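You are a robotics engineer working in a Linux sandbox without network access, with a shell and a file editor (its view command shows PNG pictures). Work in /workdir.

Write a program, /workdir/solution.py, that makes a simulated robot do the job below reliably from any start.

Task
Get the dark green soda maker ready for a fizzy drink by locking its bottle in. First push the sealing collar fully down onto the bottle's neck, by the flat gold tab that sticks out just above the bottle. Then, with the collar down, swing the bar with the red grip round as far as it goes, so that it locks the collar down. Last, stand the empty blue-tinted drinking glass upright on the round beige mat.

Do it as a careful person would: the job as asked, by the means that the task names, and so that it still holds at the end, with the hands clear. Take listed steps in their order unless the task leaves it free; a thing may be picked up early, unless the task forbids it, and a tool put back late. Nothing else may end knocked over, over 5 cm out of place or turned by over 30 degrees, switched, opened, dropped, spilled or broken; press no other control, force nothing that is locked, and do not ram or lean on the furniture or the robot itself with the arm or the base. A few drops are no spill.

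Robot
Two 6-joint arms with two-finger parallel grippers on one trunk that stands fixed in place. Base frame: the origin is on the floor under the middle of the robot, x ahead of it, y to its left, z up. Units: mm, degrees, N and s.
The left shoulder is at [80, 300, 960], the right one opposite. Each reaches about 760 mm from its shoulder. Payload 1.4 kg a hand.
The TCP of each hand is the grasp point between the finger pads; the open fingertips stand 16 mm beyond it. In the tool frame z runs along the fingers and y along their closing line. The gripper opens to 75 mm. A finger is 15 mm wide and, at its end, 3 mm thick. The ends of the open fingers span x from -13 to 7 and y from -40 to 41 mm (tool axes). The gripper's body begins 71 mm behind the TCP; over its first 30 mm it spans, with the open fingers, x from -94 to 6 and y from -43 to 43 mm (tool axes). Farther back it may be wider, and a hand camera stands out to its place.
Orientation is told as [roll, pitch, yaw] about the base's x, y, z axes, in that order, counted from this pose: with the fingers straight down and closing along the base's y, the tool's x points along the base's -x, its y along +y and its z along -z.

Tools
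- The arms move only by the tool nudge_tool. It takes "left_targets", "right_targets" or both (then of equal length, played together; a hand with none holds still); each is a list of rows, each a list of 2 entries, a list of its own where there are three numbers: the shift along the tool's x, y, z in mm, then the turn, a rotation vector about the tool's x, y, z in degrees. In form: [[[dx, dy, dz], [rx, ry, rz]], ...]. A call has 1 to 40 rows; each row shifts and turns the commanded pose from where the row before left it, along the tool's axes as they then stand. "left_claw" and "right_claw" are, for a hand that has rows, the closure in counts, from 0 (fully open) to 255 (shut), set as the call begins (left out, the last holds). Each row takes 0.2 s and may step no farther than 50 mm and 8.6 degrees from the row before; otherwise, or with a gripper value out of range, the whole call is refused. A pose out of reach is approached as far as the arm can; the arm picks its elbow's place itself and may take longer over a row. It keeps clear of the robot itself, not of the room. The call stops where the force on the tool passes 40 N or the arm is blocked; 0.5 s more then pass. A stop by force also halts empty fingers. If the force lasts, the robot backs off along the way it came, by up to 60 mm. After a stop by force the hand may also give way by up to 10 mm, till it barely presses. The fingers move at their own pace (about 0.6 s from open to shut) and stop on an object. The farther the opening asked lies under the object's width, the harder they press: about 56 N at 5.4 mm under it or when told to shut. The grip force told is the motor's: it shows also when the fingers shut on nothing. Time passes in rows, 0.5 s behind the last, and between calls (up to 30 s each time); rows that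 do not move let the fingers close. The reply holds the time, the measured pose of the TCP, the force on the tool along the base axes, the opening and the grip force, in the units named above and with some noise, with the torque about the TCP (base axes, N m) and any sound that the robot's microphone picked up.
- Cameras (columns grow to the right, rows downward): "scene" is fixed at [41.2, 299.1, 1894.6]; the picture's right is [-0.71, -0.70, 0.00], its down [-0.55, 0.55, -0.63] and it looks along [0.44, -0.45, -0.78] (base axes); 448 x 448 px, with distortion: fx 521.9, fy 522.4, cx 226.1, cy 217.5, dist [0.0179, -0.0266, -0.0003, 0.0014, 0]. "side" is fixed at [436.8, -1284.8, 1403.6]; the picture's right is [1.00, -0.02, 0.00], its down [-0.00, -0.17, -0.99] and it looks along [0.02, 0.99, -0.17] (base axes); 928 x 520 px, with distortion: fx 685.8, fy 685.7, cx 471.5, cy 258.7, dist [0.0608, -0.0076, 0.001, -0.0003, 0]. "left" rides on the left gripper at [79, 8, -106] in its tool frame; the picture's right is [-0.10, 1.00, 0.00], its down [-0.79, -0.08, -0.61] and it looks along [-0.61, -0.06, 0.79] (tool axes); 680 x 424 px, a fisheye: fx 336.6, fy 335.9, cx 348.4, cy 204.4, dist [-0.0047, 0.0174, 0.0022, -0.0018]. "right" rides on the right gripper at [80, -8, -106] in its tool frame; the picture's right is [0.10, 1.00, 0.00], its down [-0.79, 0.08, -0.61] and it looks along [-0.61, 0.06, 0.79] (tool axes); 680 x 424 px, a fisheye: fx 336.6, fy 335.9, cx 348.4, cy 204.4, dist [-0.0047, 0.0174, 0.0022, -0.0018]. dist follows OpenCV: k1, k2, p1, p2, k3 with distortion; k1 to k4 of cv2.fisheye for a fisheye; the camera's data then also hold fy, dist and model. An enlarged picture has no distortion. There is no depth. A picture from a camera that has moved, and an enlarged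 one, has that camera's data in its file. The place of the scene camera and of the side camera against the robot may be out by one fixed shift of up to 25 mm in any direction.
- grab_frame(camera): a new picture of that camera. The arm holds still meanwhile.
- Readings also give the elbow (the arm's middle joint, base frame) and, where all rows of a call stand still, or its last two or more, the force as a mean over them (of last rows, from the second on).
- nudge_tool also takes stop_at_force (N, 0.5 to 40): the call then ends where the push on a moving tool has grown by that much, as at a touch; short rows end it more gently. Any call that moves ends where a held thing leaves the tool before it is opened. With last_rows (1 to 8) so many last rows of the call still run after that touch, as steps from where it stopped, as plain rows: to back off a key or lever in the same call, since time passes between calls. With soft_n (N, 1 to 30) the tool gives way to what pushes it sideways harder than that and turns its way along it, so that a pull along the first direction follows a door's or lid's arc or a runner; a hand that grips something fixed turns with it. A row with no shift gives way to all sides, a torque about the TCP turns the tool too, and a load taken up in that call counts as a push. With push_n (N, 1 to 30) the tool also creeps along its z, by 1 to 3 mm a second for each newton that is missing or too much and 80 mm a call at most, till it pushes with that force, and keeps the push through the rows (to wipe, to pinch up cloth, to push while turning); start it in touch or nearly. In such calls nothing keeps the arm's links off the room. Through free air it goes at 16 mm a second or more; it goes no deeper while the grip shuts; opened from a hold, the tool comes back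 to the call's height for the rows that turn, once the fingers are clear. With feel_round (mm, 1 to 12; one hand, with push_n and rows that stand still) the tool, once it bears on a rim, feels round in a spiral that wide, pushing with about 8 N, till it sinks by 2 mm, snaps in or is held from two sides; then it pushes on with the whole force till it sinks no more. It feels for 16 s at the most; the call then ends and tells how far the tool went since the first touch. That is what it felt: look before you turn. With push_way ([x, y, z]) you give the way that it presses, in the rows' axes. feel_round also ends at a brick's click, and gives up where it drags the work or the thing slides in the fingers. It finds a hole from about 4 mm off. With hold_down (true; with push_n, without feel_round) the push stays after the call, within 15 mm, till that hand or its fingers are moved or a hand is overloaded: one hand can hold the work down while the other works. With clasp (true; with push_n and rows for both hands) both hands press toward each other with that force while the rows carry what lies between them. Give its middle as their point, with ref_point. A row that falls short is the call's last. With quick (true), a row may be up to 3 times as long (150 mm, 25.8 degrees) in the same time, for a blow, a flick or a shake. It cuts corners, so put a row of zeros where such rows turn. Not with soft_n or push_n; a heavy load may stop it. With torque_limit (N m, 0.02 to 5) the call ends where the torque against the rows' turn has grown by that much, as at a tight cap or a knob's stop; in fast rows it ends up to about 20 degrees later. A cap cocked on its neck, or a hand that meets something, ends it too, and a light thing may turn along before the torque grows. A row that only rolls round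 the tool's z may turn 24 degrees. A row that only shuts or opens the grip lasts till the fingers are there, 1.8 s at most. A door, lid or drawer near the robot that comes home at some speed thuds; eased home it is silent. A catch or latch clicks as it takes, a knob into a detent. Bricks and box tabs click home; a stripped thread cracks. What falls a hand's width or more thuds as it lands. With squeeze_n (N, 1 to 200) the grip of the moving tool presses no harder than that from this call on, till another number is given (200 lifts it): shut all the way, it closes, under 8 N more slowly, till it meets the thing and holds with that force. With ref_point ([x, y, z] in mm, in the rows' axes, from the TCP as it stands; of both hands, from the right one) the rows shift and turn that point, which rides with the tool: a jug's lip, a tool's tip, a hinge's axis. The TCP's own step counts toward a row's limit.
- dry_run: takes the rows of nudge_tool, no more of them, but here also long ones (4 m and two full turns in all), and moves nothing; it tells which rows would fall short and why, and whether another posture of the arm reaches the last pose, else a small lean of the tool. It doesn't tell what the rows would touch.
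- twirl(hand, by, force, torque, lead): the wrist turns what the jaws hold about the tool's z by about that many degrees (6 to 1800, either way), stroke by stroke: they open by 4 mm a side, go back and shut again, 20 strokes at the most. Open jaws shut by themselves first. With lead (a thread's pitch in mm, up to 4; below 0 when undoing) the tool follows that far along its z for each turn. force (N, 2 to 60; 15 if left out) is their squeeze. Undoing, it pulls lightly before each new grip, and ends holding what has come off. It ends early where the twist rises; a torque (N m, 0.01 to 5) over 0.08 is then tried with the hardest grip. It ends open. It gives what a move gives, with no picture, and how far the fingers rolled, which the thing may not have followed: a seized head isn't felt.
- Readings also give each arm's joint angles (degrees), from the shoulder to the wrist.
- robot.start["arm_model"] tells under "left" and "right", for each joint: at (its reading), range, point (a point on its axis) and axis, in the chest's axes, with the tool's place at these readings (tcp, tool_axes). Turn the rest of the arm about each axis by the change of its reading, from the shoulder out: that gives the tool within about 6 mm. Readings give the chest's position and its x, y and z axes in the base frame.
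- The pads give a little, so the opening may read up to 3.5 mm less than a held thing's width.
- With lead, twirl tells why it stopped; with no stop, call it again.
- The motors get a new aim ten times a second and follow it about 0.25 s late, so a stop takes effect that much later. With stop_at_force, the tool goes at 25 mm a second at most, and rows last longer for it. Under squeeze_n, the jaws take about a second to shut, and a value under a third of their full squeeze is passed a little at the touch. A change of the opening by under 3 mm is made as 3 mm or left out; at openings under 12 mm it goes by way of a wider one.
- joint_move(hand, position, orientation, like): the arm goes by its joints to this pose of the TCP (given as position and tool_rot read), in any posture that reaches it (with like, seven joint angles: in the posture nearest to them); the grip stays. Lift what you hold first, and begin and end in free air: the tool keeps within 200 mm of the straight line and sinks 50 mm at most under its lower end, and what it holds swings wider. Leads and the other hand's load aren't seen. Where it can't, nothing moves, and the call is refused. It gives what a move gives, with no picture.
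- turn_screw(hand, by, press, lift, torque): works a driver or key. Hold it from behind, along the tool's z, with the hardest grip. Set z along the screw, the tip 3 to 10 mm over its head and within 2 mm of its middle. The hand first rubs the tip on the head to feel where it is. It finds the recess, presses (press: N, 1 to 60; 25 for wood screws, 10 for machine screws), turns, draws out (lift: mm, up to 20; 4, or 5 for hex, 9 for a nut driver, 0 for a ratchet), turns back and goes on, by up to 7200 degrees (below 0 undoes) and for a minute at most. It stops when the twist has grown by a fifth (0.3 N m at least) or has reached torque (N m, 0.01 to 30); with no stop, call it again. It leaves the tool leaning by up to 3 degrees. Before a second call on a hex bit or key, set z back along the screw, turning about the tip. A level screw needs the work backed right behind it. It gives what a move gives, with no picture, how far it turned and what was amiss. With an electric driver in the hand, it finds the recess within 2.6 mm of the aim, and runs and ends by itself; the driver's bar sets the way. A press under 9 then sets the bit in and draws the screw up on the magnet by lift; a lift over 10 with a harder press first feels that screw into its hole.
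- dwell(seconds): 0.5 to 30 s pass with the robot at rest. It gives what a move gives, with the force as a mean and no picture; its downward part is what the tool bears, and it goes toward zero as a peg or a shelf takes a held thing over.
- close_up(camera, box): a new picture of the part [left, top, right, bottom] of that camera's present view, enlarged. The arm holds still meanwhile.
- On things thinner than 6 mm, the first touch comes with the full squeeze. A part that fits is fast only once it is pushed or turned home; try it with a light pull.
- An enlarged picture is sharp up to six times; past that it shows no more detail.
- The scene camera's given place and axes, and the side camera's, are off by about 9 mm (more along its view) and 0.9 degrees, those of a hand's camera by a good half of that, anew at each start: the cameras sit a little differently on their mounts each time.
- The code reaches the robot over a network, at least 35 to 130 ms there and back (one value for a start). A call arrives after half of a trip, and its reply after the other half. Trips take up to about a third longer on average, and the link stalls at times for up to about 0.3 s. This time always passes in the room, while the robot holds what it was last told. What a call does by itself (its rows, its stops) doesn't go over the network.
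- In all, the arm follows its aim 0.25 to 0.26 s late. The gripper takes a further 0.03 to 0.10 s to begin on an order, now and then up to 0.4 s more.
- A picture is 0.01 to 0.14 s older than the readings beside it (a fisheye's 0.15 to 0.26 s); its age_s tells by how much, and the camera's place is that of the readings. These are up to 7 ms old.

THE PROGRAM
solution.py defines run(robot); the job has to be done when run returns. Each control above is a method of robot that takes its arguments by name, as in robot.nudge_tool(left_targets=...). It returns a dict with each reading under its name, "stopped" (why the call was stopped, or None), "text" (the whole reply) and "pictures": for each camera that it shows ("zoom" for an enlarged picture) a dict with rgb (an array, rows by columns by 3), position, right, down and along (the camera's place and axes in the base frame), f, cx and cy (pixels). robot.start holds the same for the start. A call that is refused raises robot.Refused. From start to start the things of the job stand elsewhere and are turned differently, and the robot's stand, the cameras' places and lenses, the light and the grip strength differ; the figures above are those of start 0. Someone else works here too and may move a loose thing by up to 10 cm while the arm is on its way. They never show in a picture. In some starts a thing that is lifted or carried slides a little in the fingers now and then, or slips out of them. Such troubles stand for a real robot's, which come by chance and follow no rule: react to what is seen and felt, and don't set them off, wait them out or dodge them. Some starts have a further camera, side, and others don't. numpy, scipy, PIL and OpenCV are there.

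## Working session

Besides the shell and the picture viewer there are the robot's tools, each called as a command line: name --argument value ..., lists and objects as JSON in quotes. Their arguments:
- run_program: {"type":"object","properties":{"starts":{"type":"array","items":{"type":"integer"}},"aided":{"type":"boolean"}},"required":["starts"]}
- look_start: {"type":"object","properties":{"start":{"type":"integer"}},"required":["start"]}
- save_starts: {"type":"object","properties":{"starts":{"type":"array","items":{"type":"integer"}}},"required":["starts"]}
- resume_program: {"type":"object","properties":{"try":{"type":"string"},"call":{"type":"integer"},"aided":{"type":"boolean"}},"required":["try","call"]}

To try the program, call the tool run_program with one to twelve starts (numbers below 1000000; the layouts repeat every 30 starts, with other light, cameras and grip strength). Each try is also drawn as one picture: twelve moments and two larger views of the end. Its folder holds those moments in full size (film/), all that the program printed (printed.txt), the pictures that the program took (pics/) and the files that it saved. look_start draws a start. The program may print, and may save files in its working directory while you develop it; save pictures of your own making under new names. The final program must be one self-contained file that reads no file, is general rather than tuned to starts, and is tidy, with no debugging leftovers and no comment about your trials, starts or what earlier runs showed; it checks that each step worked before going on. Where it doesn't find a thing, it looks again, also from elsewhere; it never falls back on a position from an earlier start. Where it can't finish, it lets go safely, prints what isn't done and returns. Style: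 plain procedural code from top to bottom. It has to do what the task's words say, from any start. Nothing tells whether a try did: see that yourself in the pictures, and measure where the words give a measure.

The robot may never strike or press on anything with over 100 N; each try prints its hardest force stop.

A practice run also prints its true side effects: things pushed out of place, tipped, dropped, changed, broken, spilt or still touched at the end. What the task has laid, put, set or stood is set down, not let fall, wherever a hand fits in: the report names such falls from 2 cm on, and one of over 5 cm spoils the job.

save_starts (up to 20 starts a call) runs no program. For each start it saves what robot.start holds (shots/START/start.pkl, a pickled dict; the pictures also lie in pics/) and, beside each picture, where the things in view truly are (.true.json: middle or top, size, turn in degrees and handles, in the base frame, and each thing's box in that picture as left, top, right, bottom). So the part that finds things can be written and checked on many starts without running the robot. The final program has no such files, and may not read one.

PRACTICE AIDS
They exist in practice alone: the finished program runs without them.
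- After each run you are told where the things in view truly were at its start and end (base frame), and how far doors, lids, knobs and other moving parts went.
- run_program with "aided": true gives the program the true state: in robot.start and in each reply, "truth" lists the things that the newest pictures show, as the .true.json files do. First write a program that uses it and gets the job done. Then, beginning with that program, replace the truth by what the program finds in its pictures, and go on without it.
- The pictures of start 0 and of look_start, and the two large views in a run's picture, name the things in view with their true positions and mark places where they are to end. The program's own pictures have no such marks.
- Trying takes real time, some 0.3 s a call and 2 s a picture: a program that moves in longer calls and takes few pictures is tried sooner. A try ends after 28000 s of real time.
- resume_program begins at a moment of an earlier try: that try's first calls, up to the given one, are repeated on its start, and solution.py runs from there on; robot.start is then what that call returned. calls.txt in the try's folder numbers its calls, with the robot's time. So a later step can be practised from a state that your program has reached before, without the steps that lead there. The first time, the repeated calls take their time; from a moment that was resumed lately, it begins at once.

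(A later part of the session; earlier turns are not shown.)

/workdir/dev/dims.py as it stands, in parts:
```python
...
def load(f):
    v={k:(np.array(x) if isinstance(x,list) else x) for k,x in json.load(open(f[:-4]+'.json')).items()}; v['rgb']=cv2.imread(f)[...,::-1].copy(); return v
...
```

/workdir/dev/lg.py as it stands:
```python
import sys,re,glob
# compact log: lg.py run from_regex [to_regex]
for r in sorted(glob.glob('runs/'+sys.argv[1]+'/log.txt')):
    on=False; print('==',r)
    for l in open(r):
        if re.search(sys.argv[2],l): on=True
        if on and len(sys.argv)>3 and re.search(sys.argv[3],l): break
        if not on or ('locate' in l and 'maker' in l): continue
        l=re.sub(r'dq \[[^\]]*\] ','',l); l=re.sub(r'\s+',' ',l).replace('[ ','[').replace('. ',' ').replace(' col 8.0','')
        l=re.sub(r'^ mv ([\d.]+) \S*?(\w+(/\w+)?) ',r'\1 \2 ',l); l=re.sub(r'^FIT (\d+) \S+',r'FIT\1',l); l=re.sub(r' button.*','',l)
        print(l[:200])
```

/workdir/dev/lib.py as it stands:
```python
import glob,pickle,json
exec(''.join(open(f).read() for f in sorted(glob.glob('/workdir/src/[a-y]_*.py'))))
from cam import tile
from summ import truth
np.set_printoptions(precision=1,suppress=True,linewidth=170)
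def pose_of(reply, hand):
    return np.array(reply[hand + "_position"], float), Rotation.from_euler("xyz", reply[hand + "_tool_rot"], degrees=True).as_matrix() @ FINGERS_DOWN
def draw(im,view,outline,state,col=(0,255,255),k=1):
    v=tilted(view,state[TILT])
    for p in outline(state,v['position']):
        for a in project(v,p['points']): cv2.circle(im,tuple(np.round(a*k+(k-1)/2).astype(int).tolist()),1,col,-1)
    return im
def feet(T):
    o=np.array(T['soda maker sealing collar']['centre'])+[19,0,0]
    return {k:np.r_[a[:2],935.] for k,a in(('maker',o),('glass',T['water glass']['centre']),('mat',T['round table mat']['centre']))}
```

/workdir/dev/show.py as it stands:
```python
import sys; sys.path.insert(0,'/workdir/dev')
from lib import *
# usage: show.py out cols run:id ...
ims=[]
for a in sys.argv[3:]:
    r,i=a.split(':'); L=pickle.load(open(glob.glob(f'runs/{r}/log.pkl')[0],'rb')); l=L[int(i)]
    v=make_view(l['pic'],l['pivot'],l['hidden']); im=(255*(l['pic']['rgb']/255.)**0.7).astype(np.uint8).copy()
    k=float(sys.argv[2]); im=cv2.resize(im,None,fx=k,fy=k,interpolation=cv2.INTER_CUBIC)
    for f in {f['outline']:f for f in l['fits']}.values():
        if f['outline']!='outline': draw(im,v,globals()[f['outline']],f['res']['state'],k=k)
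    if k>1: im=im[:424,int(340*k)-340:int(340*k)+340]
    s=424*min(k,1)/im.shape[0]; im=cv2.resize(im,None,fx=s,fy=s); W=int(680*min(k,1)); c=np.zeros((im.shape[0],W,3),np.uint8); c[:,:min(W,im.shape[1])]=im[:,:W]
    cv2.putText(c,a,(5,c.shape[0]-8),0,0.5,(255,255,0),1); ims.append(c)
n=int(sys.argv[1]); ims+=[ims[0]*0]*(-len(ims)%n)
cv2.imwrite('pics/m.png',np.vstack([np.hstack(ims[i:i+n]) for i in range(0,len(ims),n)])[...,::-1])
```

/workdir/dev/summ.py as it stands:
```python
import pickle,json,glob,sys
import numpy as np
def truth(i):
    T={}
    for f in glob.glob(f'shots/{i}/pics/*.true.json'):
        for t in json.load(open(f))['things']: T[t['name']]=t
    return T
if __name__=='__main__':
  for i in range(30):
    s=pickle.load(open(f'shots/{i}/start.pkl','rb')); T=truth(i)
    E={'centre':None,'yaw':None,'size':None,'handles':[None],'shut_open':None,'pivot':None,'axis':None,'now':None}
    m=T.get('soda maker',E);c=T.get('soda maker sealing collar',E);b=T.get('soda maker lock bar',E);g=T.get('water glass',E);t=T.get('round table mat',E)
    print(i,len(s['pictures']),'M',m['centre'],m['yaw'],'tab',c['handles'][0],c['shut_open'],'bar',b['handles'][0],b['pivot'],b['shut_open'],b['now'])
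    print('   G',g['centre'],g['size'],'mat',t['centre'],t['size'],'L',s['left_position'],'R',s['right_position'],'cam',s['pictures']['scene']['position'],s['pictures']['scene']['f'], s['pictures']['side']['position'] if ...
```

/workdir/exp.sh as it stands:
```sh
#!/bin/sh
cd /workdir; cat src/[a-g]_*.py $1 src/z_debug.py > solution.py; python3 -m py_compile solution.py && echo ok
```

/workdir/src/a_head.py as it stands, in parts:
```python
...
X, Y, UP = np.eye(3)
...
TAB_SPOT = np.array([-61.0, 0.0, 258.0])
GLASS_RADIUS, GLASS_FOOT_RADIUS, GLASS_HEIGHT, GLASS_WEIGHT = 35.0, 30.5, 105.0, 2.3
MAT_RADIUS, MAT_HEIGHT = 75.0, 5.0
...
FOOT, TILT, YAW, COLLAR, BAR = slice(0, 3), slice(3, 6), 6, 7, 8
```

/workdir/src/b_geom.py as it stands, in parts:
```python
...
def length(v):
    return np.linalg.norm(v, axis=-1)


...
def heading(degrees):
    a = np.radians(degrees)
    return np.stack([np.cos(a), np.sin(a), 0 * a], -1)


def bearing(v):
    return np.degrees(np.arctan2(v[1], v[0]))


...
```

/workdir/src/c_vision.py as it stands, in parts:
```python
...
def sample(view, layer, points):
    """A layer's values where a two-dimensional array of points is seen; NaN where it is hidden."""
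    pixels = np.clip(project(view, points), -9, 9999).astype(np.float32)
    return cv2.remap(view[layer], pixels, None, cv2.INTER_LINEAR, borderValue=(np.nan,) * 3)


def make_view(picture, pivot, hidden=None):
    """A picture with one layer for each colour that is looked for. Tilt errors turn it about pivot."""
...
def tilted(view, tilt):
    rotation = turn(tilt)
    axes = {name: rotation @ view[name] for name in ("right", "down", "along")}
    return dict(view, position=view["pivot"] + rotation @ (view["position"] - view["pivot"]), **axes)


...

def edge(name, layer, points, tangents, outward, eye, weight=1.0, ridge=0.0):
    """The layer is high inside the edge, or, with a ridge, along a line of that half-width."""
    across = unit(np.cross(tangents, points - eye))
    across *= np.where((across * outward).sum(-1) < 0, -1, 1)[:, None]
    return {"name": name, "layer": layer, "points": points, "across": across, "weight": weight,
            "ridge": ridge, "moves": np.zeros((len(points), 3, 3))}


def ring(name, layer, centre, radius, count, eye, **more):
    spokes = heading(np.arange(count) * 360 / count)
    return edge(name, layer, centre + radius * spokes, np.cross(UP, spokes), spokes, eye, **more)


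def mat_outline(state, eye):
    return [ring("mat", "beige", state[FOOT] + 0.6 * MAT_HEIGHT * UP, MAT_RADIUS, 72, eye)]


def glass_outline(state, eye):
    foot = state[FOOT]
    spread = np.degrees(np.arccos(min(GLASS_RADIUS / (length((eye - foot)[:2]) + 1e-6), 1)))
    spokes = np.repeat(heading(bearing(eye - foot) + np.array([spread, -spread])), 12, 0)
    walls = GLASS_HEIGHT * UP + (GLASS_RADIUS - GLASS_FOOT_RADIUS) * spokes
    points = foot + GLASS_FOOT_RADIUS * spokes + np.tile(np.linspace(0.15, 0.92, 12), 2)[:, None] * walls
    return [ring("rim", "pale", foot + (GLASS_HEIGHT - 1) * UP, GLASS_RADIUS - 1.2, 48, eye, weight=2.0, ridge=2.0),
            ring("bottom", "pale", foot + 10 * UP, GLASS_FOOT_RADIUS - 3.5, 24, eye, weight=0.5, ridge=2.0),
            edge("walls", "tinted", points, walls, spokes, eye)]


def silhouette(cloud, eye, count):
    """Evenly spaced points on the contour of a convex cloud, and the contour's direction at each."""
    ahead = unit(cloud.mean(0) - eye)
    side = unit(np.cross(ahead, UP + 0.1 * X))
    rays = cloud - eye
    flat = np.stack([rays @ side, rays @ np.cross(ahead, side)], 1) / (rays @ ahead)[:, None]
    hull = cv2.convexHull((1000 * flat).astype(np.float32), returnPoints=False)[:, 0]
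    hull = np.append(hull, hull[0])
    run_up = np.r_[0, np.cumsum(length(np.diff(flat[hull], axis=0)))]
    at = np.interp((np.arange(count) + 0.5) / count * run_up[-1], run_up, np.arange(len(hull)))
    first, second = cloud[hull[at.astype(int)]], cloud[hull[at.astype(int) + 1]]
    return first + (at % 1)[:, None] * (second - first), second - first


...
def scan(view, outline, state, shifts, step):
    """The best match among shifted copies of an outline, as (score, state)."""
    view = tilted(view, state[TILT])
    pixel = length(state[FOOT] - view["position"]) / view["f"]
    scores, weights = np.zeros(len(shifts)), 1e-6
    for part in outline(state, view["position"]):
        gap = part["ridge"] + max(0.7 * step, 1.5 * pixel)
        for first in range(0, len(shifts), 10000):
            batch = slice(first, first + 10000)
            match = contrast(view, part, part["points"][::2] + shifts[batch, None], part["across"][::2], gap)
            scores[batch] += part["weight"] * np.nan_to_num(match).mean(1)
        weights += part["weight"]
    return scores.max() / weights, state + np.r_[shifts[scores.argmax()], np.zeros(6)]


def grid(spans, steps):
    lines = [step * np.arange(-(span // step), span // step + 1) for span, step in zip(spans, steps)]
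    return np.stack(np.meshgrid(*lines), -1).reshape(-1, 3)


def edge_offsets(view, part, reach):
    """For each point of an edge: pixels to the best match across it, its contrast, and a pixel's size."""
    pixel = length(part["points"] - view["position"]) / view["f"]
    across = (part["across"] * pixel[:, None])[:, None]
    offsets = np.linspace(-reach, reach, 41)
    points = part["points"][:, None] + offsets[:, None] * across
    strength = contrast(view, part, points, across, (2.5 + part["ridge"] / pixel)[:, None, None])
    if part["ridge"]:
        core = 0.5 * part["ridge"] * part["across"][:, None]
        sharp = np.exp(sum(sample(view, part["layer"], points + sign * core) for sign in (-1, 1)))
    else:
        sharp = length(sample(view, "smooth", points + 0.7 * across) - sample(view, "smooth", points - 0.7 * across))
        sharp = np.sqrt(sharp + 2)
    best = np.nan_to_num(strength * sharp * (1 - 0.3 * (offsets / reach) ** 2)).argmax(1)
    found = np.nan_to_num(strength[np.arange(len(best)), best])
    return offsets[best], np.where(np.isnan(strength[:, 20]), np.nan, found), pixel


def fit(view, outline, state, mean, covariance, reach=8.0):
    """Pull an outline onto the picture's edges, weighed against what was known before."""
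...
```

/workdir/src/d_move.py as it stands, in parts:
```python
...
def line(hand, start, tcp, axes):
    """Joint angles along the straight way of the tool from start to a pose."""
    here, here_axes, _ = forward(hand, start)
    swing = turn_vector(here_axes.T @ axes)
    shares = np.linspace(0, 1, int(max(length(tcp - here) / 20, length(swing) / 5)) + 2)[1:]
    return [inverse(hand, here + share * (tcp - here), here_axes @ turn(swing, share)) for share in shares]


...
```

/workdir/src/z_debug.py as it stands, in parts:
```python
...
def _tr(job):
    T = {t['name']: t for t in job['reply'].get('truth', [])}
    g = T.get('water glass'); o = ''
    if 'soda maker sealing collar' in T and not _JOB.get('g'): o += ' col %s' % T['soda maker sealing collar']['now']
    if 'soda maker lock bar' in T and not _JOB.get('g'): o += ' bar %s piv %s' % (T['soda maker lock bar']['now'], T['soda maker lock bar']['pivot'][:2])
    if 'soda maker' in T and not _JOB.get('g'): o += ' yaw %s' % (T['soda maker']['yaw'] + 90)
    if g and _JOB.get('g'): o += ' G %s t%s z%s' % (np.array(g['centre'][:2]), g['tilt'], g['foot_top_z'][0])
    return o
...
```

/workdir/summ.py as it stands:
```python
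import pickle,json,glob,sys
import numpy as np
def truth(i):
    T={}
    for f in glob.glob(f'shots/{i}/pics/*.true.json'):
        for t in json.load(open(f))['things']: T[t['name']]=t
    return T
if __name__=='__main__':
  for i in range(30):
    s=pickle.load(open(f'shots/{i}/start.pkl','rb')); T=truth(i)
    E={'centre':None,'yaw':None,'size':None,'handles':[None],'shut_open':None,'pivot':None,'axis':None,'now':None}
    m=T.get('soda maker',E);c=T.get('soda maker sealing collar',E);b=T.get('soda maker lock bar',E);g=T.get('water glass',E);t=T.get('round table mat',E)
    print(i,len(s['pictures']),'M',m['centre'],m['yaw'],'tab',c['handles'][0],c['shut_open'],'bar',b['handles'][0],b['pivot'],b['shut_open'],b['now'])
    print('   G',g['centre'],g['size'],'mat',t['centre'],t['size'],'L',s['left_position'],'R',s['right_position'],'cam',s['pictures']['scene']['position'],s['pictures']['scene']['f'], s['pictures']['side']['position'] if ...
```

```bash
cd /workdir && python3 dev/lg.py 013_start0 'FIT.*mat' | head -60
```

```text
== runs/013_start0/log.txt
FIT17 mat_o [487.3 -128 939 0 0 0 0 0 0 ] q 0.89 mat 88/100 
FIT19 glass [538.7 232.7 935.4 0 0 -0 0 0 0 ] q 0.32 rim 37/100 bottom 37/100 walls 16/100 
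FIT20 glass [755.7 104.4 934.9 -0 0 -0 0 0 0 ] q 0.21 rim 10/100 bottom 20/100 walls 41/100 
FIT22 glass [543.1 235.9 935.8 -0 0 0 0 0 0 ] q 0.49 rim 87/100 bottom 4/100 walls 16/100 
FIT23 glass [753.7 -641.1 935 0 -0 0 0 0 0 ] q 0.45 rim 52/100 bottom 0/0 walls 0/29 
100.1 search_by_hand/travel l [233.6 252.3 1150.8] F [0 0 1] w 74.9 bar 40.0 piv [668.0, 79.0] 
FIT24 glass [524.5 224.1 936.6 0.5 -3.7 -0.1 0 0 0 ] q 0.78 rim 93/93 bottom 100/100 walls 16/100 
103.1 sight_glass/travel l [395.6 244 1099.4] F [0 -1 2] w 74.9 G [557 224.] t0 z935.0 
FIT25 glass [540.2 225.8 933.1 1.2 -4 -0.3 0 0 0 ] q 0.78 rim 100/100 bottom 100/100 walls 12/100 
105.9 take_glass/travel l [465.3 235.3 1027.3] F [-1 0 1] w 74.9 G [557 224.] t0 z935.0 
FIT26 glass [540.9 226.5 922.4 0.4 -2.3 0 0 0 0 ] q 0.71 rim 77/100 bottom 91/100 walls 37/100 
107.7 take_glass/slide l [489.5 233.1 1002.4] F [-4 0 -1] w 74.9 G [557 224.] t0 z935.0 
108.8 slide/settle l [495.3 233.8 1007.1] F [-3 1 2] w 74.9 G [557 224.] t0 z935.0 
FIT27 glass [546.4 227.7 920.7 0.5 -2.4 0.3 0 0 0 ] q 0.68 rim 75/100 bottom 100/100 walls 20/100 
110.2 take_glass/slide l [511.7 232.9 1013 ] F [-3 -1 -2] w 74.9 G [557 224.] t0 z935.0 
112.8 take_glass/slide l [542.3 227.8 986.8] F [-4 0 0] w 74.9 G [557 224.] t0 z935.0 
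115.2 take_glass/grip l [543.2 228.4 987.1] F [-4 0 0] w 66.8 G [557 222.] t0 z935.0 
117.3 move_glass/slide l [542.7 228.6 1005.4] F [-1 -1 -5] w 66.8 G [557 223.] t1 z951.0 
118.3 slide/settle l [542.8 228.5 1014.2] F [2 -1 -5] w 66.8 G [557 224.] t0 z961.0 
123.8 move_glass/carry l [488.6 -125.2 1017.8] F [-5 4 -4] w 66.8 G [498 -147.] t1 z961.0 
FIT29 mat_o [469.1 -125.7 935 -0 -0 0 0 0 0 ] q 0.22 mat 11/13 
FIT31 mat_o [681.1 114.3 935.1 0 0 0 0 0 0 ] q 0.33 mat 19/58 
FIT32 mat_o [883 51.1 935 -0 0 0 0 0 0 ] q 0.36 mat 18/41 
FIT33 mat_o [490.4 -133.6 935.5 -0 -0 0 0 0 0 ] q 0.81 mat 41/51 
126.9 set_down/slide l [489.4 -124 996.9] F [1 -1 0] w 66.8 G [498 -146.] t0 z940.0 
128.5 set_down/slide l [489.5 -124.9 995.7] F [0 1 1] w 66.8 G [498 -147.] t0 z940.0 
129.5 set_down/let_go l [490.1 -124.2 995.8] F [-5 4 -1] w 66.8 G [498 -147.] t0 z940.0 
131.0 let_go/grip l [489.9 -124.3 996.5] F [-4 4 -1] w 74.9 G [498 -147.] t0 z940.0 
133.8 back_out/slide l [444.4 -77.8 1041.4] F [4 -4 2] w 74.9 G [498 -147.] t0 z940.0 
137.9 draw_in/travel l [290 339.1 1141.6] F [2 -1 2] w 74.9 G [498 -147.] t0 z940.0 
FIT34 mat_o [487.8 -128.2 937.5 0 0 -0 0 0 0 ] q 0.69 mat 59/86 
FIT36 mat_o [487.8 -128.1 937.6 0 0 0 0 0 0 ] q 0.74 mat 63/86 
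FIT37 mat_o [562.8 -177.1 934.8 -0 -0 -0 0 0 0 ] q 0.24 mat 19/80 
FIT38 mat_o [491.8 -131 937.4 -0 0 0 0 0 0 ] q 0.86 mat 61/70 
FIT39 glass [483.5 -149.8 935.4 -0 -0 0 0 0 0 ] q 0.31 rim 37/100 bottom 41/100 walls 8/100 
FIT41 glass [483.4 -149.9 935.3 -0 -0 0 0 0 0 ] q 0.32 rim 37/100 bottom 37/100 walls 16/100 
FIT42 glass [774.4 -442.8 934.9 -0 -0 0 0 0 0 ] q 0.23 rim 39/100 bottom 12/100 walls 0/100 
FIT43 glass [481 -124.6 936 -0 0 -0 0 0 0 ] q 0.50 rim 72/100 bottom 0/100 walls 54/100 
FIT45 glass [481 -123.6 935.8 -0 0 -0 0 0 0 ] q 0.49 rim 70/100 bottom 0/100 walls 54/100 
FIT46 glass [481.2 -122.9 935.6 -0 0 -0 0 0 0 ] q 0.48 rim 68/100 bottom 0/100 walls 54/100 
143.0 search_by_hand/travel l [233.4 252.8 1149.3] F [0 2 -3] w 74.9 G [498 -147.] t0 z940.0 
FIT47 glass [470.5 -127.4 939.2 0.8 -3.9 -0.1 0 0 0 ] q 0.76 rim 97/100 bottom 79/100 walls 29/100 
```

```bash
cd /workdir && rm -f pics/m.png; python3 dev/show.py 3 0.75 013_start0:19 013_start0:22 013_start0:41 013_start0:43 013_start0:24 013_start0:25 013_start0:26 013_start0:27 013_start0:28; python3 dev/lg.py 013_start25 'FIT' | cut -c1-130 | awk 'NR<16 || NR>50' | head -48
```

```text
== runs/013_start25/log.txt
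FIT0 outli [0.9 -3.6 6.8 -0.1 -0 0.1] q 0.98 1 95/100 -1 100/100 
FIT1 outli [2.2 4 -2.1 0.1 -0.2 -0.1] q 0.98 1 100/100 -1 95/100 
5.1 l [285.5 338 1138.6] F [-1 0 -2] w 74.9 col 0.3 bar 0.0 piv [718.0, -172.0] 
9.7 r [286.1 -339.3 1139.4] F [2 2 2] w 74.9 col 0.3 bar 0.0 piv [718.0, -172.0] 
FIT2 maker [686.8 -140.8 938.2 -0 0.1 -0 -0 0 -0 ] q 0.93 head 82/100 tab 100/100 grip 100/100
FIT3 maker [668 -147.5 936.1 -0 0 -0 -0 0 0 ] q 0.95 head 89/100 tab 93/100 grip 100/100
13.9 view_maker/travel r [516.6 -173.2 1215.6] F [-3 -1 -3] w 74.9 col 0.3 bar 0.0 piv [718.0, -172.0] yaw 0.0 
FIT4 maker [694.2 -162.1 916.9 2.9 -2.8 -4.4 0.6 -0.3 0.3] q 0.95 head 91/93 tab 89/100 grip 100/100
16.2 view_maker/travel r [576.3 -174.9 1208.3] F [-3 -1 -2] w 74.9 col 0.3 bar 0.0 piv [718.0, -172.0] yaw 0.0 
FIT5 maker [695.5 -156.6 920.2 3.1 -4.3 -3.3 0.8 0.8 -0.4] q 0.88 head 85/100 tab 83/100 grip 100/100
19.0 press_tab/grip r [577.6 -174.7 1206.1] F [-3 -1 -3] w 0.0 col 0.3 bar 0.0 piv [718.0, -172.0] yaw 0.0 
20.9 press_tab/slide r [619.4 -162.3 1203.7] F [-4 -3 -3] w 0.0 col 0.3 bar 0.0 piv [718.0, -172.0] yaw 0.0 
22.3 press_tab/slide r [625 -161.2 1187 ] F [10 2 7] w 0.0 col 0.6 bar 0.0 piv [718.0, -172.0] yaw 0.0 
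23.8 sh_collar_down/press_tab r [624.7 -161.9 1184.3] F [6 1 10] w 0.0 col 0.6 bar 0.0 piv [718.0, -172.0] yaw 0.0 
71.2 squeeze_bar_home/slide r [582 -160.2 1170.4] F [-3 -1 -1] w 74.9 bar 30.9 piv [718.0, -171.0] yaw 0.0 
72.2 slide/settle r [584.2 -161.9 1173.3] F [-2 0 -1] w 74.9 bar 30.9 piv [718.0, -171.0] yaw 0.0 
74.3 squeeze_bar_home/slide r [622.3 -162.3 1170.1] F [-5 -1 -1] w 74.9 bar 30.9 piv [718.0, -171.0] yaw 0.0 
75.3 slide/settle r [626.6 -162.5 1168.7] F [-6 -1 -4] w 74.9 bar 30.9 piv [718.0, -171.0] yaw 0.0 
77.5 ock_bar/squeeze_bar_home r [624.7 -154.4 1170.1] F [0 0 1] w 46.5 bar 40.0 piv [718.0, -172.0] yaw 0.0 ['heard: click', 'stop
79.5 squeeze_bar_home/grip r [624.7 -154.4 1170.1] F [0 -1 0] w 46.5 bar 40.0 piv [718.0, -172.0] yaw 0.0 
80.9 squeeze_bar_home/grip r [624.7 -154.5 1170.1] F [1 0 0] w 74.9 bar 40.0 piv [718.0, -172.0] yaw 0.0 
83.2 back_out/slide r [567.9 -152.7 1170.9] F [3 2 2] w 74.9 bar 40.0 piv [718.0, -172.0] yaw 0.0 
85.1 line_up/travel r [569.4 -158.9 1169.2] F [4 1 1] w 74.9 bar 40.0 piv [718.0, -172.0] yaw 0.0 
FIT15 maker [694 -154.7 919 2.9 -4.4 -0.5 -2.1 6.8 39.9] q 0.80 head 73/100 tab 96/100 grip 70/100 foot 0/0 
89.7 draw_in/travel r [288.1 -339.3 1137.3] F [0 1 -3] w 74.9 bar 40.0 piv [718.0, -172.0] 
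FIT17 mat_o [588.8 -367.1 938.2 -0 0 0 0 0 0 ] q 1.00 mat 100/100 
FIT19 glass [787.2 22.6 936.1 -0 0 0 0 0 0 ] q 0.37 rim 43/100 bottom 0/0 walls 4/50 
FIT20 glass [498.4 565.3 935.3 -0 0 -0 0 0 0 ] q 0.14 rim 25/100 bottom 4/100 walls 0/100 
FIT22 glass [779 14.8 935.9 -0 0 0 0 0 0 ] q 0.51 rim 85/100 bottom 0/100 walls 33/100 
FIT23 glass [779.8 16.5 935.5 -0 0 0 0 0 0 ] q 0.44 rim 75/100 bottom 0/100 walls 25/100 
94.2 search_by_hand/travel l [231.8 253.8 1147.2] F [0 0 -2] w 74.9 bar 40.0 piv [718.0, -172.0] 
FIT24 glass [676 56.4 935.3 -0.3 0.2 -0 0 0 0 ] q 0.32 rim 56/100 bottom 12/100 walls 4/100 
FIT24 glass [670.5 -436.4 936.6 -0.3 1.2 -0.2 0 0 0 ] q 0.24 rim 35/100 bottom 25/100 walls 0/100 
FIT24 glass [802 -641.2 935.3 -0 0 0.1 0 0 0 ] q 0.21 rim 39/100 bottom 0/100 walls 4/100 
FIT24 glass [883.1 -21.4 935.6 0.4 2.1 -0 0 0 0 ] q 0.36 rim 4/100 bottom 37/100 walls 100/100 
FIT24 glass [633.1 70.9 935.2 1.1 1.1 -0.2 0 0 0 ] q 0.36 rim 58/100 bottom 12/100 walls 16/100 
FIT24 glass [629.2 -337.4 934.9 1.4 1.2 -1.2 0 0 0 ] q 0.31 rim 45/85 bottom 25/100 walls 0/100 
FIT24 glass [770.9 32.7 932.3 -1.3 -1.4 0.7 0 0 0 ] q 0.29 rim 56/100 bottom 0/100 walls 4/100 
FIT24 glass [703.6 77.1 936.1 -0.1 -2 -0.1 0 0 0 ] q 0.27 rim 29/100 bottom 29/100 walls 20/100 
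FIT24 glass [815.9 -584.9 935 0.6 -3 -1.5 0 0 0 ] q 0.26 rim 52/100 bottom 0/100 walls 0/100 
FIT24 glass [843.8 -6.5 937.1 0.8 4.3 0 0 0 0 ] q 0.53 rim 31/100 bottom 54/100 walls 95/100 
FIT24 glass [505.4 -776.8 936.3 0.7 4.5 -0.1 0 0 0 ] q 0.52 rim 97/100 bottom 4/100 walls 8/100 
FIT24 glass [570.3 -271.2 935.3 1.4 3.8 -1 0 0 0 ] q 0.29 rim 52/85 bottom 0/100 walls 4/100 
FIT24 glass [865.5 -5.2 936.3 -0.8 -4.8 -0.9 0 0 0 ] q 0.29 rim 45/100 bottom 0/100 walls 25/100 
FIT24 glass [899 -751.1 935.9 -1.3 -2.2 -1.1 0 0 0 ] q 0.34 rim 68/100 bottom 0/100 walls 0/100 
FIT24 glass [464.7 132 934 -1.2 -3.3 0.1 0 0 0 ] q 0.29 rim 52/100 bottom 12/100 walls 0/100 
99.0 draw_in/travel l [283.3 336.4 1139.5] F [0 -1 1] w 74.9 bar 40.0 piv [718.0, -172.0] 
```

View /workdir/pics/m.png

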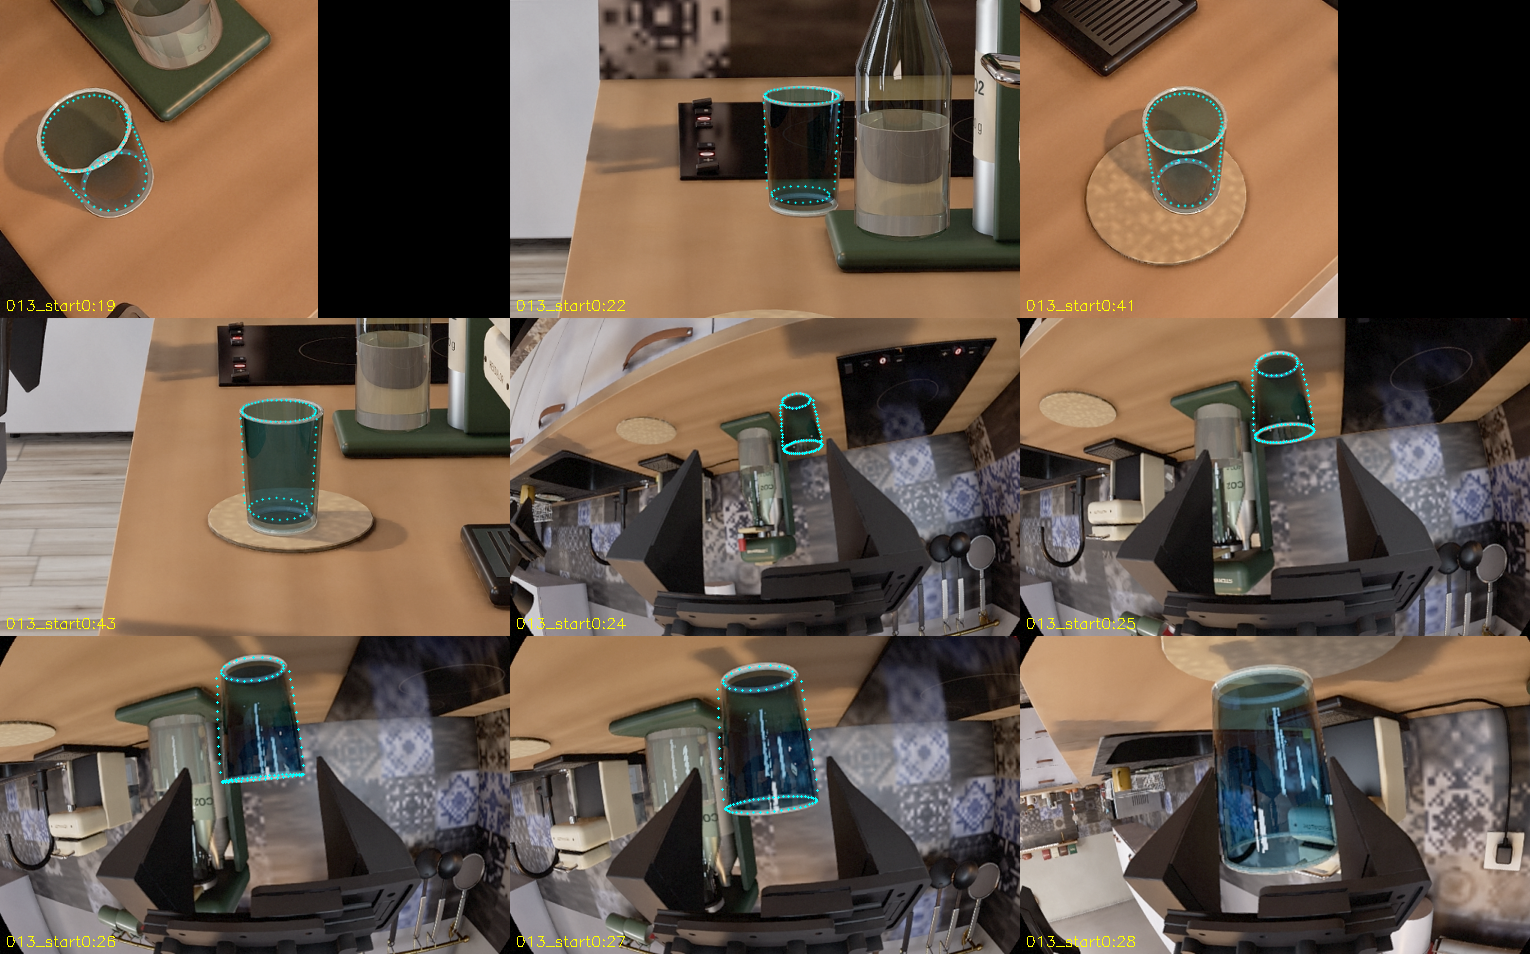

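```bash
cd /workdir && cat > dev/t11.py <<'E'
import sys; sys.path.insert(0,'/workdir/dev')
from lib import *
L=pickle.load(open('runs/013_start0/log.pkl','rb'))
ims=[]
for i,foot in((43,[498,-147,940]),(22,[557,224,935]),(27,None),(25,None)):
    l=L[i]; st=l['fits'][-1]['res']['state']; v=tilted(make_view(l['pic'],l['pivot']),st[TILT]); print(l['pic']['rgb'].shape,l['pic']['f'])
    c=st[FOOT]; side=heading(bearing(c-v['position'])-90)
    k=4; u,w=np.meshgrid(np.arange(-45*k,45*k)/k,np.arange(120*k,-15*k,-1)/k)
    v['im']=v['rgb'].astype(np.float32)
    im=np.nan_to_num(sample(v,'im',c+u[...,None]*side+w[...,None]*UP)); im=(255*(im/255)**0.7).astype(np.uint8)
    for a in range(-40,41,10): cv2.line(im,((a+45)*k,0),((a+45)*k,10),(255,255,0),1); cv2.line(im,((a+45)*k,530),((a+45)*k,540),(255,255,0),1)
    for a in range(0,111,10): cv2.line(im,(0,(120-a)*k),(10,(120-a)*k),(255,255,0),1)
    ims.append(im)
cv2.imwrite('pics/m.png',np.hstack(ims)[...,::-1])
E
rm -f pics/m.png; python3 dev/t11.py; grep -n "mv" runs/013_start25/log.txt | grep -B1 -m1 -E "piv \[7[3-9]" | cut -c1-200
```

```text
(518, 928, 3) 2196.6
(518, 928, 3) 2806.6
(424, 680, 3) 336.6
(424, 680, 3) 336.6
```

View /workdir/pics/m.png

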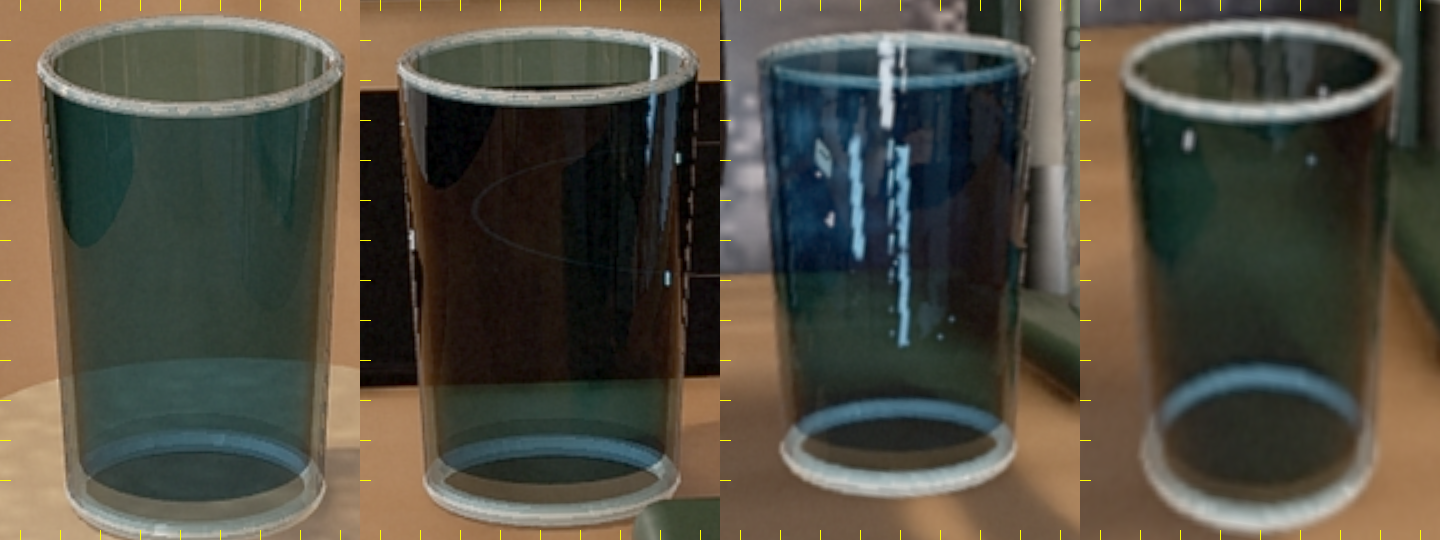

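```bash
cd /workdir && python3 - <<'E'
s=open('src/a_head.py').read()
s=s.replace('GLASS_RADIUS, GLASS_FOOT_RADIUS, GLASS_HEIGHT, GLASS_WEIGHT = 35.0, 30.5, 105.0, 2.3','GLASS_RADIUS, GLASS_FOOT_RADIUS, GLASS_HEIGHT, GLASS_WEIGHT = 35.8, 29.6, 104.5, 2.3')
open('src/a_head.py','w').write(s)
s=open('src/c_vision.py').read()
s=s.replace('''def edge(name, layer, points, tangents, outward, eye, weight=1.0, ridge=0.0):
    """The layer is high inside the edge, or, with a ridge, along a line of that half-width."""''','''def edge(name, layer, points, tangents, outward, eye, weight=1.0, ridge=False, blur=0.0):
    """The layer is high inside the edge, or, for a ridge, along it. Blur is the edge's half-width."""''')
s=s.replace('"ridge": ridge, "moves"','"ridge": ridge, "blur": blur, "moves"')
old=s[s.index('    return [ring("rim"'):s.index('def silhouette')]
s=s.replace(old,'''    return [ring("rim", "pale", foot + GLASS_HEIGHT * UP, GLASS_RADIUS, 48, eye, weight=2.0, ridge=True, blur=2.0),
            ring("bottom", "pale", foot + 1.5 * UP, GLASS_FOOT_RADIUS, 24, eye, weight=0.5, ridge=True, blur=2.5),
            edge("walls", "tinted", points, walls, spokes, eye, blur=3.5)]


''')
s=s.replace('MAT_RADIUS, 72, eye)]','MAT_RADIUS, 72, eye, blur=2.5)]')
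s=s.replace('gap = part["ridge"] + max','gap = part["blur"] + max').replace('(2.5 + part["ridge"] / pixel)','(2.5 + part["blur"] / pixel)').replace('core = 0.5 * part["ridge"] *','core = 0.5 * part["blur"] *')
s=s.replace('''    """For each point of an edge: pixels to the best match across it, its contrast, and a pixel's size."""
    pixel = length(part["points"] - view["position"]) / view["f"]
''','''    """For each point of an edge: pixels to the best match across it, its contrast, and a pixel's size."""
    pixel = np.maximum(length(part["points"] - view["position"]) / view["f"], 0.35 * part["blur"])
''')
open('src/c_vision.py','w').write(s)
s=open('src/z_debug.py').read()
s=s.replace("    if g and _JOB.get('g'):","    if 'soda maker lock bar' in T and _JOB.get('g'): o += ' piv %s' % T['soda maker lock bar']['pivot'][:2]\n    if g and _JOB.get('g'):")
open('src/z_debug.py','w').write(s)
E
cat > dev/t12.py <<'E'
exec(open('dev/lib.py').read())
import sys
# refit all logged glass/mat fits that ended near a good quality
for r in sorted(glob.glob('runs/'+sys.argv[1]+'/log.pkl')):
    L=pickle.load(open(r,'rb')); print(r)
    for i,l in enumerate(L):
        fs=[f for f in l['fits'] if f['outline']==sys.argv[2]+'_outline']
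        if not fs: continue
        view=make_view(l['pic'],l['pivot'],l['hidden']); ol=globals()[fs[0]['outline']]; R=[]
        for f in fs:
            st=scan(view,ol,f['res']['state'],grid((30,30,6),(3,3,3)),3)[1]
            R.append(fit(view,ol,st,np.r_[st[:2],f['mean'][2:]],f['cov'],5))
        g=max(R,key=lambda g:g['quality'])
        if g['quality']>0.4: print(' ',i,l['pic']['rgb'].shape[1],g['state'][:6],'q%.2f'%g['quality'],' '.join('%d/%d'%(100*g['matched'][k],100*g['shown'][k]) for k in g['shown']))
E
cd /workdir; sed -i '1i import sys; sys.path.insert(0,"dev")' dev/t12.py; python3 dev/t12.py '013_start[03]' glass;  grep " mv" runs/013_start25/log.txt | grep -E "glass|search" | cut -c1-62,100-200 | head -30
```

```text
runs/013_start0/log.pkl
  19 448 [540.2 231.9 936.5   0.    0.    0. ] q0.80 100/100 87/100 33/100
  22 928 [544.1 233.1 936.   -0.    0.    0. ] q0.82 93/100 91/100 50/100
  24 680 [561.9 219.5 924.5   0.8  -4.   -0. ] q0.94 95/95 100/100 75/100
  25 680 [562.7 222.9 923.7   1.4  -3.4  -0.1] q0.93 100/100 100/100 70/100
  26 680 [561.8 225.3 923.4   1.   -2.8   0.1] q0.81 81/100 100/100 62/100
  27 680 [564.1 225.2 923.4   0.8  -2.8   0.1] q0.83 81/100 100/100 70/100
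  39 448 [ 484.  -151.5  936.4    0.     0.    -0. ] q0.79 100/100 83/100 33/100
  41 448 [ 483.9 -151.5  936.4    0.     0.     0. ] q0.81 100/100 91/100 33/100
  43 928 [ 482.5 -136.5  938.5   -0.     0.     0. ] q0.94 100/100 83/100 91/100
  45 928 [ 482.3 -136.7  938.6   -0.     0.     0. ] q0.95 100/100 79/100 100/100
  46 928 [ 482.6 -136.8  938.5   -0.     0.     0. ] q0.96 100/100 87/100 95/100
  47 680 [ 495.3 -157.4  932.2    0.5   -4.    -0.1] q0.92 100/100 70/100 95/100
runs/013_start3/log.pkl
  22 928 [730.7 146.2 935.1  -0.    0.   -0. ] q0.43 72/100 20/100 4/100
  24 680 [734.  171.  927.4  -0.9  -3.9  -0. ] q0.89 85/100 87/100 95/100
  25 680 [735.8 157.8 924.5  -0.7  -3.9   0.2] q0.99 100/100 100/100 95/100
  26 680 [737.7 154.5 922.9  -0.2  -4.2   2. ] q0.91 85/100 91/100 100/100
  27 680 [734.9 144.5 921.3  -0.1  -3.5  -2.7] q0.82 70/100 87/100 100/100
  31 448 [480.5 -14.9 933.4   0.   -0.    0. ] q0.93 100/100 100/100 70/100
  33 448 [480.4 -14.9 933.4   0.   -0.    0. ] q0.90 100/100 100/100 58/100
  35 928 [477.  -13.2 934.5   0.   -0.   -0. ] q0.99 100/100 100/100 95/100
  37 928 [476.9 -13.6 934.6   0.   -0.    0. ] q0.98 100/100 100/100 91/100
  38 928 [477.  -13.4 934.6   0.   -0.   -0. ] q0.99 100/100 100/100 95/100
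  39 680 [475.8 -16.7 927.5  -1.9  -4.2  -3. ] q0.96 54/54 100/100 83/95
  40 680 [481.5 -12.5 928.1   1.   -2.2   0. ] q0.93 97/97 100/100 70/100
  41 680 [485.4  -8.1 930.5   1.7  -3.2   1.1] q0.80 66/100 100/100 87/100
  42 680 [481.8 -12.4 928.    0.3  -2.5   0.5] q0.78 75/100 100/100 62/100
  59 448 [ 532.8 -242.   933.9    0.    -0.     0. ] q0.91 100/100 95/100 66/100
  61 448 [ 532.7 -242.   933.8    0.    -0.     0. ] q0.90 100/100 95/100 62/100
  63 928 [ 530.1 -246.3  935.    -0.    -0.     0. ] q0.97 100/100 91/100 95/100
  65 928 [ 530.2 -246.1  935.    -0.    -0.     0. ] q0.95 100/100 87/100 91/100
  66 928 [ 530.2 -246.2  935.    -0.    -0.     0. ] q0.95 100/100 87/100 91/100
  67 680 [ 520.5 -255.9  933.7   -2.2   -3.8   -2.9] q0.81 89/100 62/100 83/100
 mv 94.2 nd/search_by_hand/travel l [ 231.8  253.8 1147.2] dq   0 -2] w 74.9  col 8.0 bar 40.0 piv [718.0, -172.0] 
 mv 101.1 nd/search_by_hand/travel r [ 233.2 -255.4 1150.5] dq1 -3  0] w 74.9  col 8.0 bar 40.0 piv [718.0, -172.0] 
 mv 107.9 nd/search_by_hand/travel l [ 234.6  329.5 1147.8] dq0 -1 -3] w 74.9  col 8.0 bar 40.0 piv [718.0, -172.0] 
 mv 113.8 nd/search_by_hand/travel r [ 237.  -331.1 1150.5] dq1  0 -4] w 74.9  col 8.0 bar 40.0 piv [718.0, -172.0] 
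 mv 118.3 n_mat/sight_glass/travel r [ 588.   -81.6 1112.7] dq10  -4   0] w 74.9  G [766.  27.] t0 z935.0 
 mv 126.7 nd/search_by_hand/travel l [ 232.5  254.5 1147.8] dq0 -1 -2] w 74.9  G [766.  27.] t0 z935.0 
 mv 132.7 n_mat/sight_glass/travel r [ 424.  -686.7 1095.6] dq4  4 -3] w 74.9  G [766.  27.] t0 z935.0 
 mv 134.8 n_mat/sight_glass/travel r [ 387.3 -647.3 1133.2] dq5 -5  5] w 74.9  G [766.  27.] t0 z935.0 
 mv 142.3 nd/search_by_hand/travel l [ 232.5  254.4 1147.8] dq1  0 -2] w 74.9  G [766.  27.] t0 z935.0 
 mv 149.4 nd/search_by_hand/travel r [ 234.7 -254.5 1150.1] dq 0 2] w 74.9  G [766.  27.] t0 z935.0 
 mv 153.9 n_mat/sight_glass/travel r [ 595.9  -84.8 1112.1] dq13  -5  -1] w 74.9  G [766.  27.] t0 z935.0 
 mv 161.4 on_mat/take_glass/travel r [ 672.7  -24.9 1090.1] dq14  -2   2] w 74.5  G [766.  27.] t0 z935.0 
 mv 164.5 ake_glass/back_out/slide r [ 638.7  -40.5 1083.7] dq 2 1] w 74.9  G [766.  27.] t0 z935.0 
 mv 175.5 nd/search_by_hand/travel l [ 232.8  254.6 1149.7] dq0  0 -4] w 74.9  G [766.  27.] t0 z935.0 
 mv 181.7 n_mat/sight_glass/travel r [ 426.4 -682.2 1096.7] dq6  6 -5] w 74.9  G [766.  27.] t0 z935.0 
 mv 183.8 n_mat/sight_glass/travel r [ 390.5 -644.9 1133.7] dq4 -2  3] w 74.9  G [766.  27.] t0 z935.0 
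 mv 191.2 nd/search_by_hand/travel l [ 232.8  254.6 1149.7] dq0 -1 -3] w 74.9  G [766.  27.] t0 z935.0 
 mv 197.0 n_mat/sight_glass/travel r [ 415.2 -684.1 1098.7] dq7  8 -7] w 74.9  G [766.  27.] t0 z935.0 
 mv 199.2 n_mat/sight_glass/travel r [ 381.9 -643.9 1134.5] dq3 -3  4] w 74.9  G [766.  27.] t0 z935.0 
 mv 206.4 nd/search_by_hand/travel l [ 232.8  254.6 1149.7] dq0  0 -2] w 74.9  G [766.  27.] t0 z935.0 
 mv 212.2 n_mat/sight_glass/travel r [ 419.  -685.  1095.3] dq1  1  0] w 74.9  G [766.  27.] t0 z935.0 
 mv 214.4 n_mat/sight_glass/travel r [ 381.2 -647.3 1131.9] dq2  3 -5] w 74.9  G [766.  27.] t0 z935.0 
 mv 221.8 nd/search_by_hand/travel l [ 232.8  254.6 1149.7] dq1 -1 -2] w 74.9  G [766.  27.] t0 z935.0 
 mv 227.7 n_mat/sight_glass/travel r [ 417.8 -683.4 1095.2] dq6  9 -8] w 74.9  G [766.  27.] t0 z935.0 
 mv 229.9 n_mat/sight_glass/travel r [ 380.1 -644.7 1131.9] dq1  1 -1] w 74.9  G [766.  27.] t0 z935.0 
 mv 237.3 nd/search_by_hand/travel l [ 232.8  254.6 1149.7] dq0 -1 -3] w 74.9  G [766.  27.] t0 z935.0 
 mv 243.1 n_mat/sight_glass/travel r [ 410.  -667.4 1094.3] dq4  4 -4] w 74.9  G [766.  27.] t0 z935.0 
 mv 245.5 n_mat/sight_glass/travel r [ 374.2 -628.1 1131. ] dq3 -2  2] w 74.9  G [766.  27.] t0 z935.0 
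```

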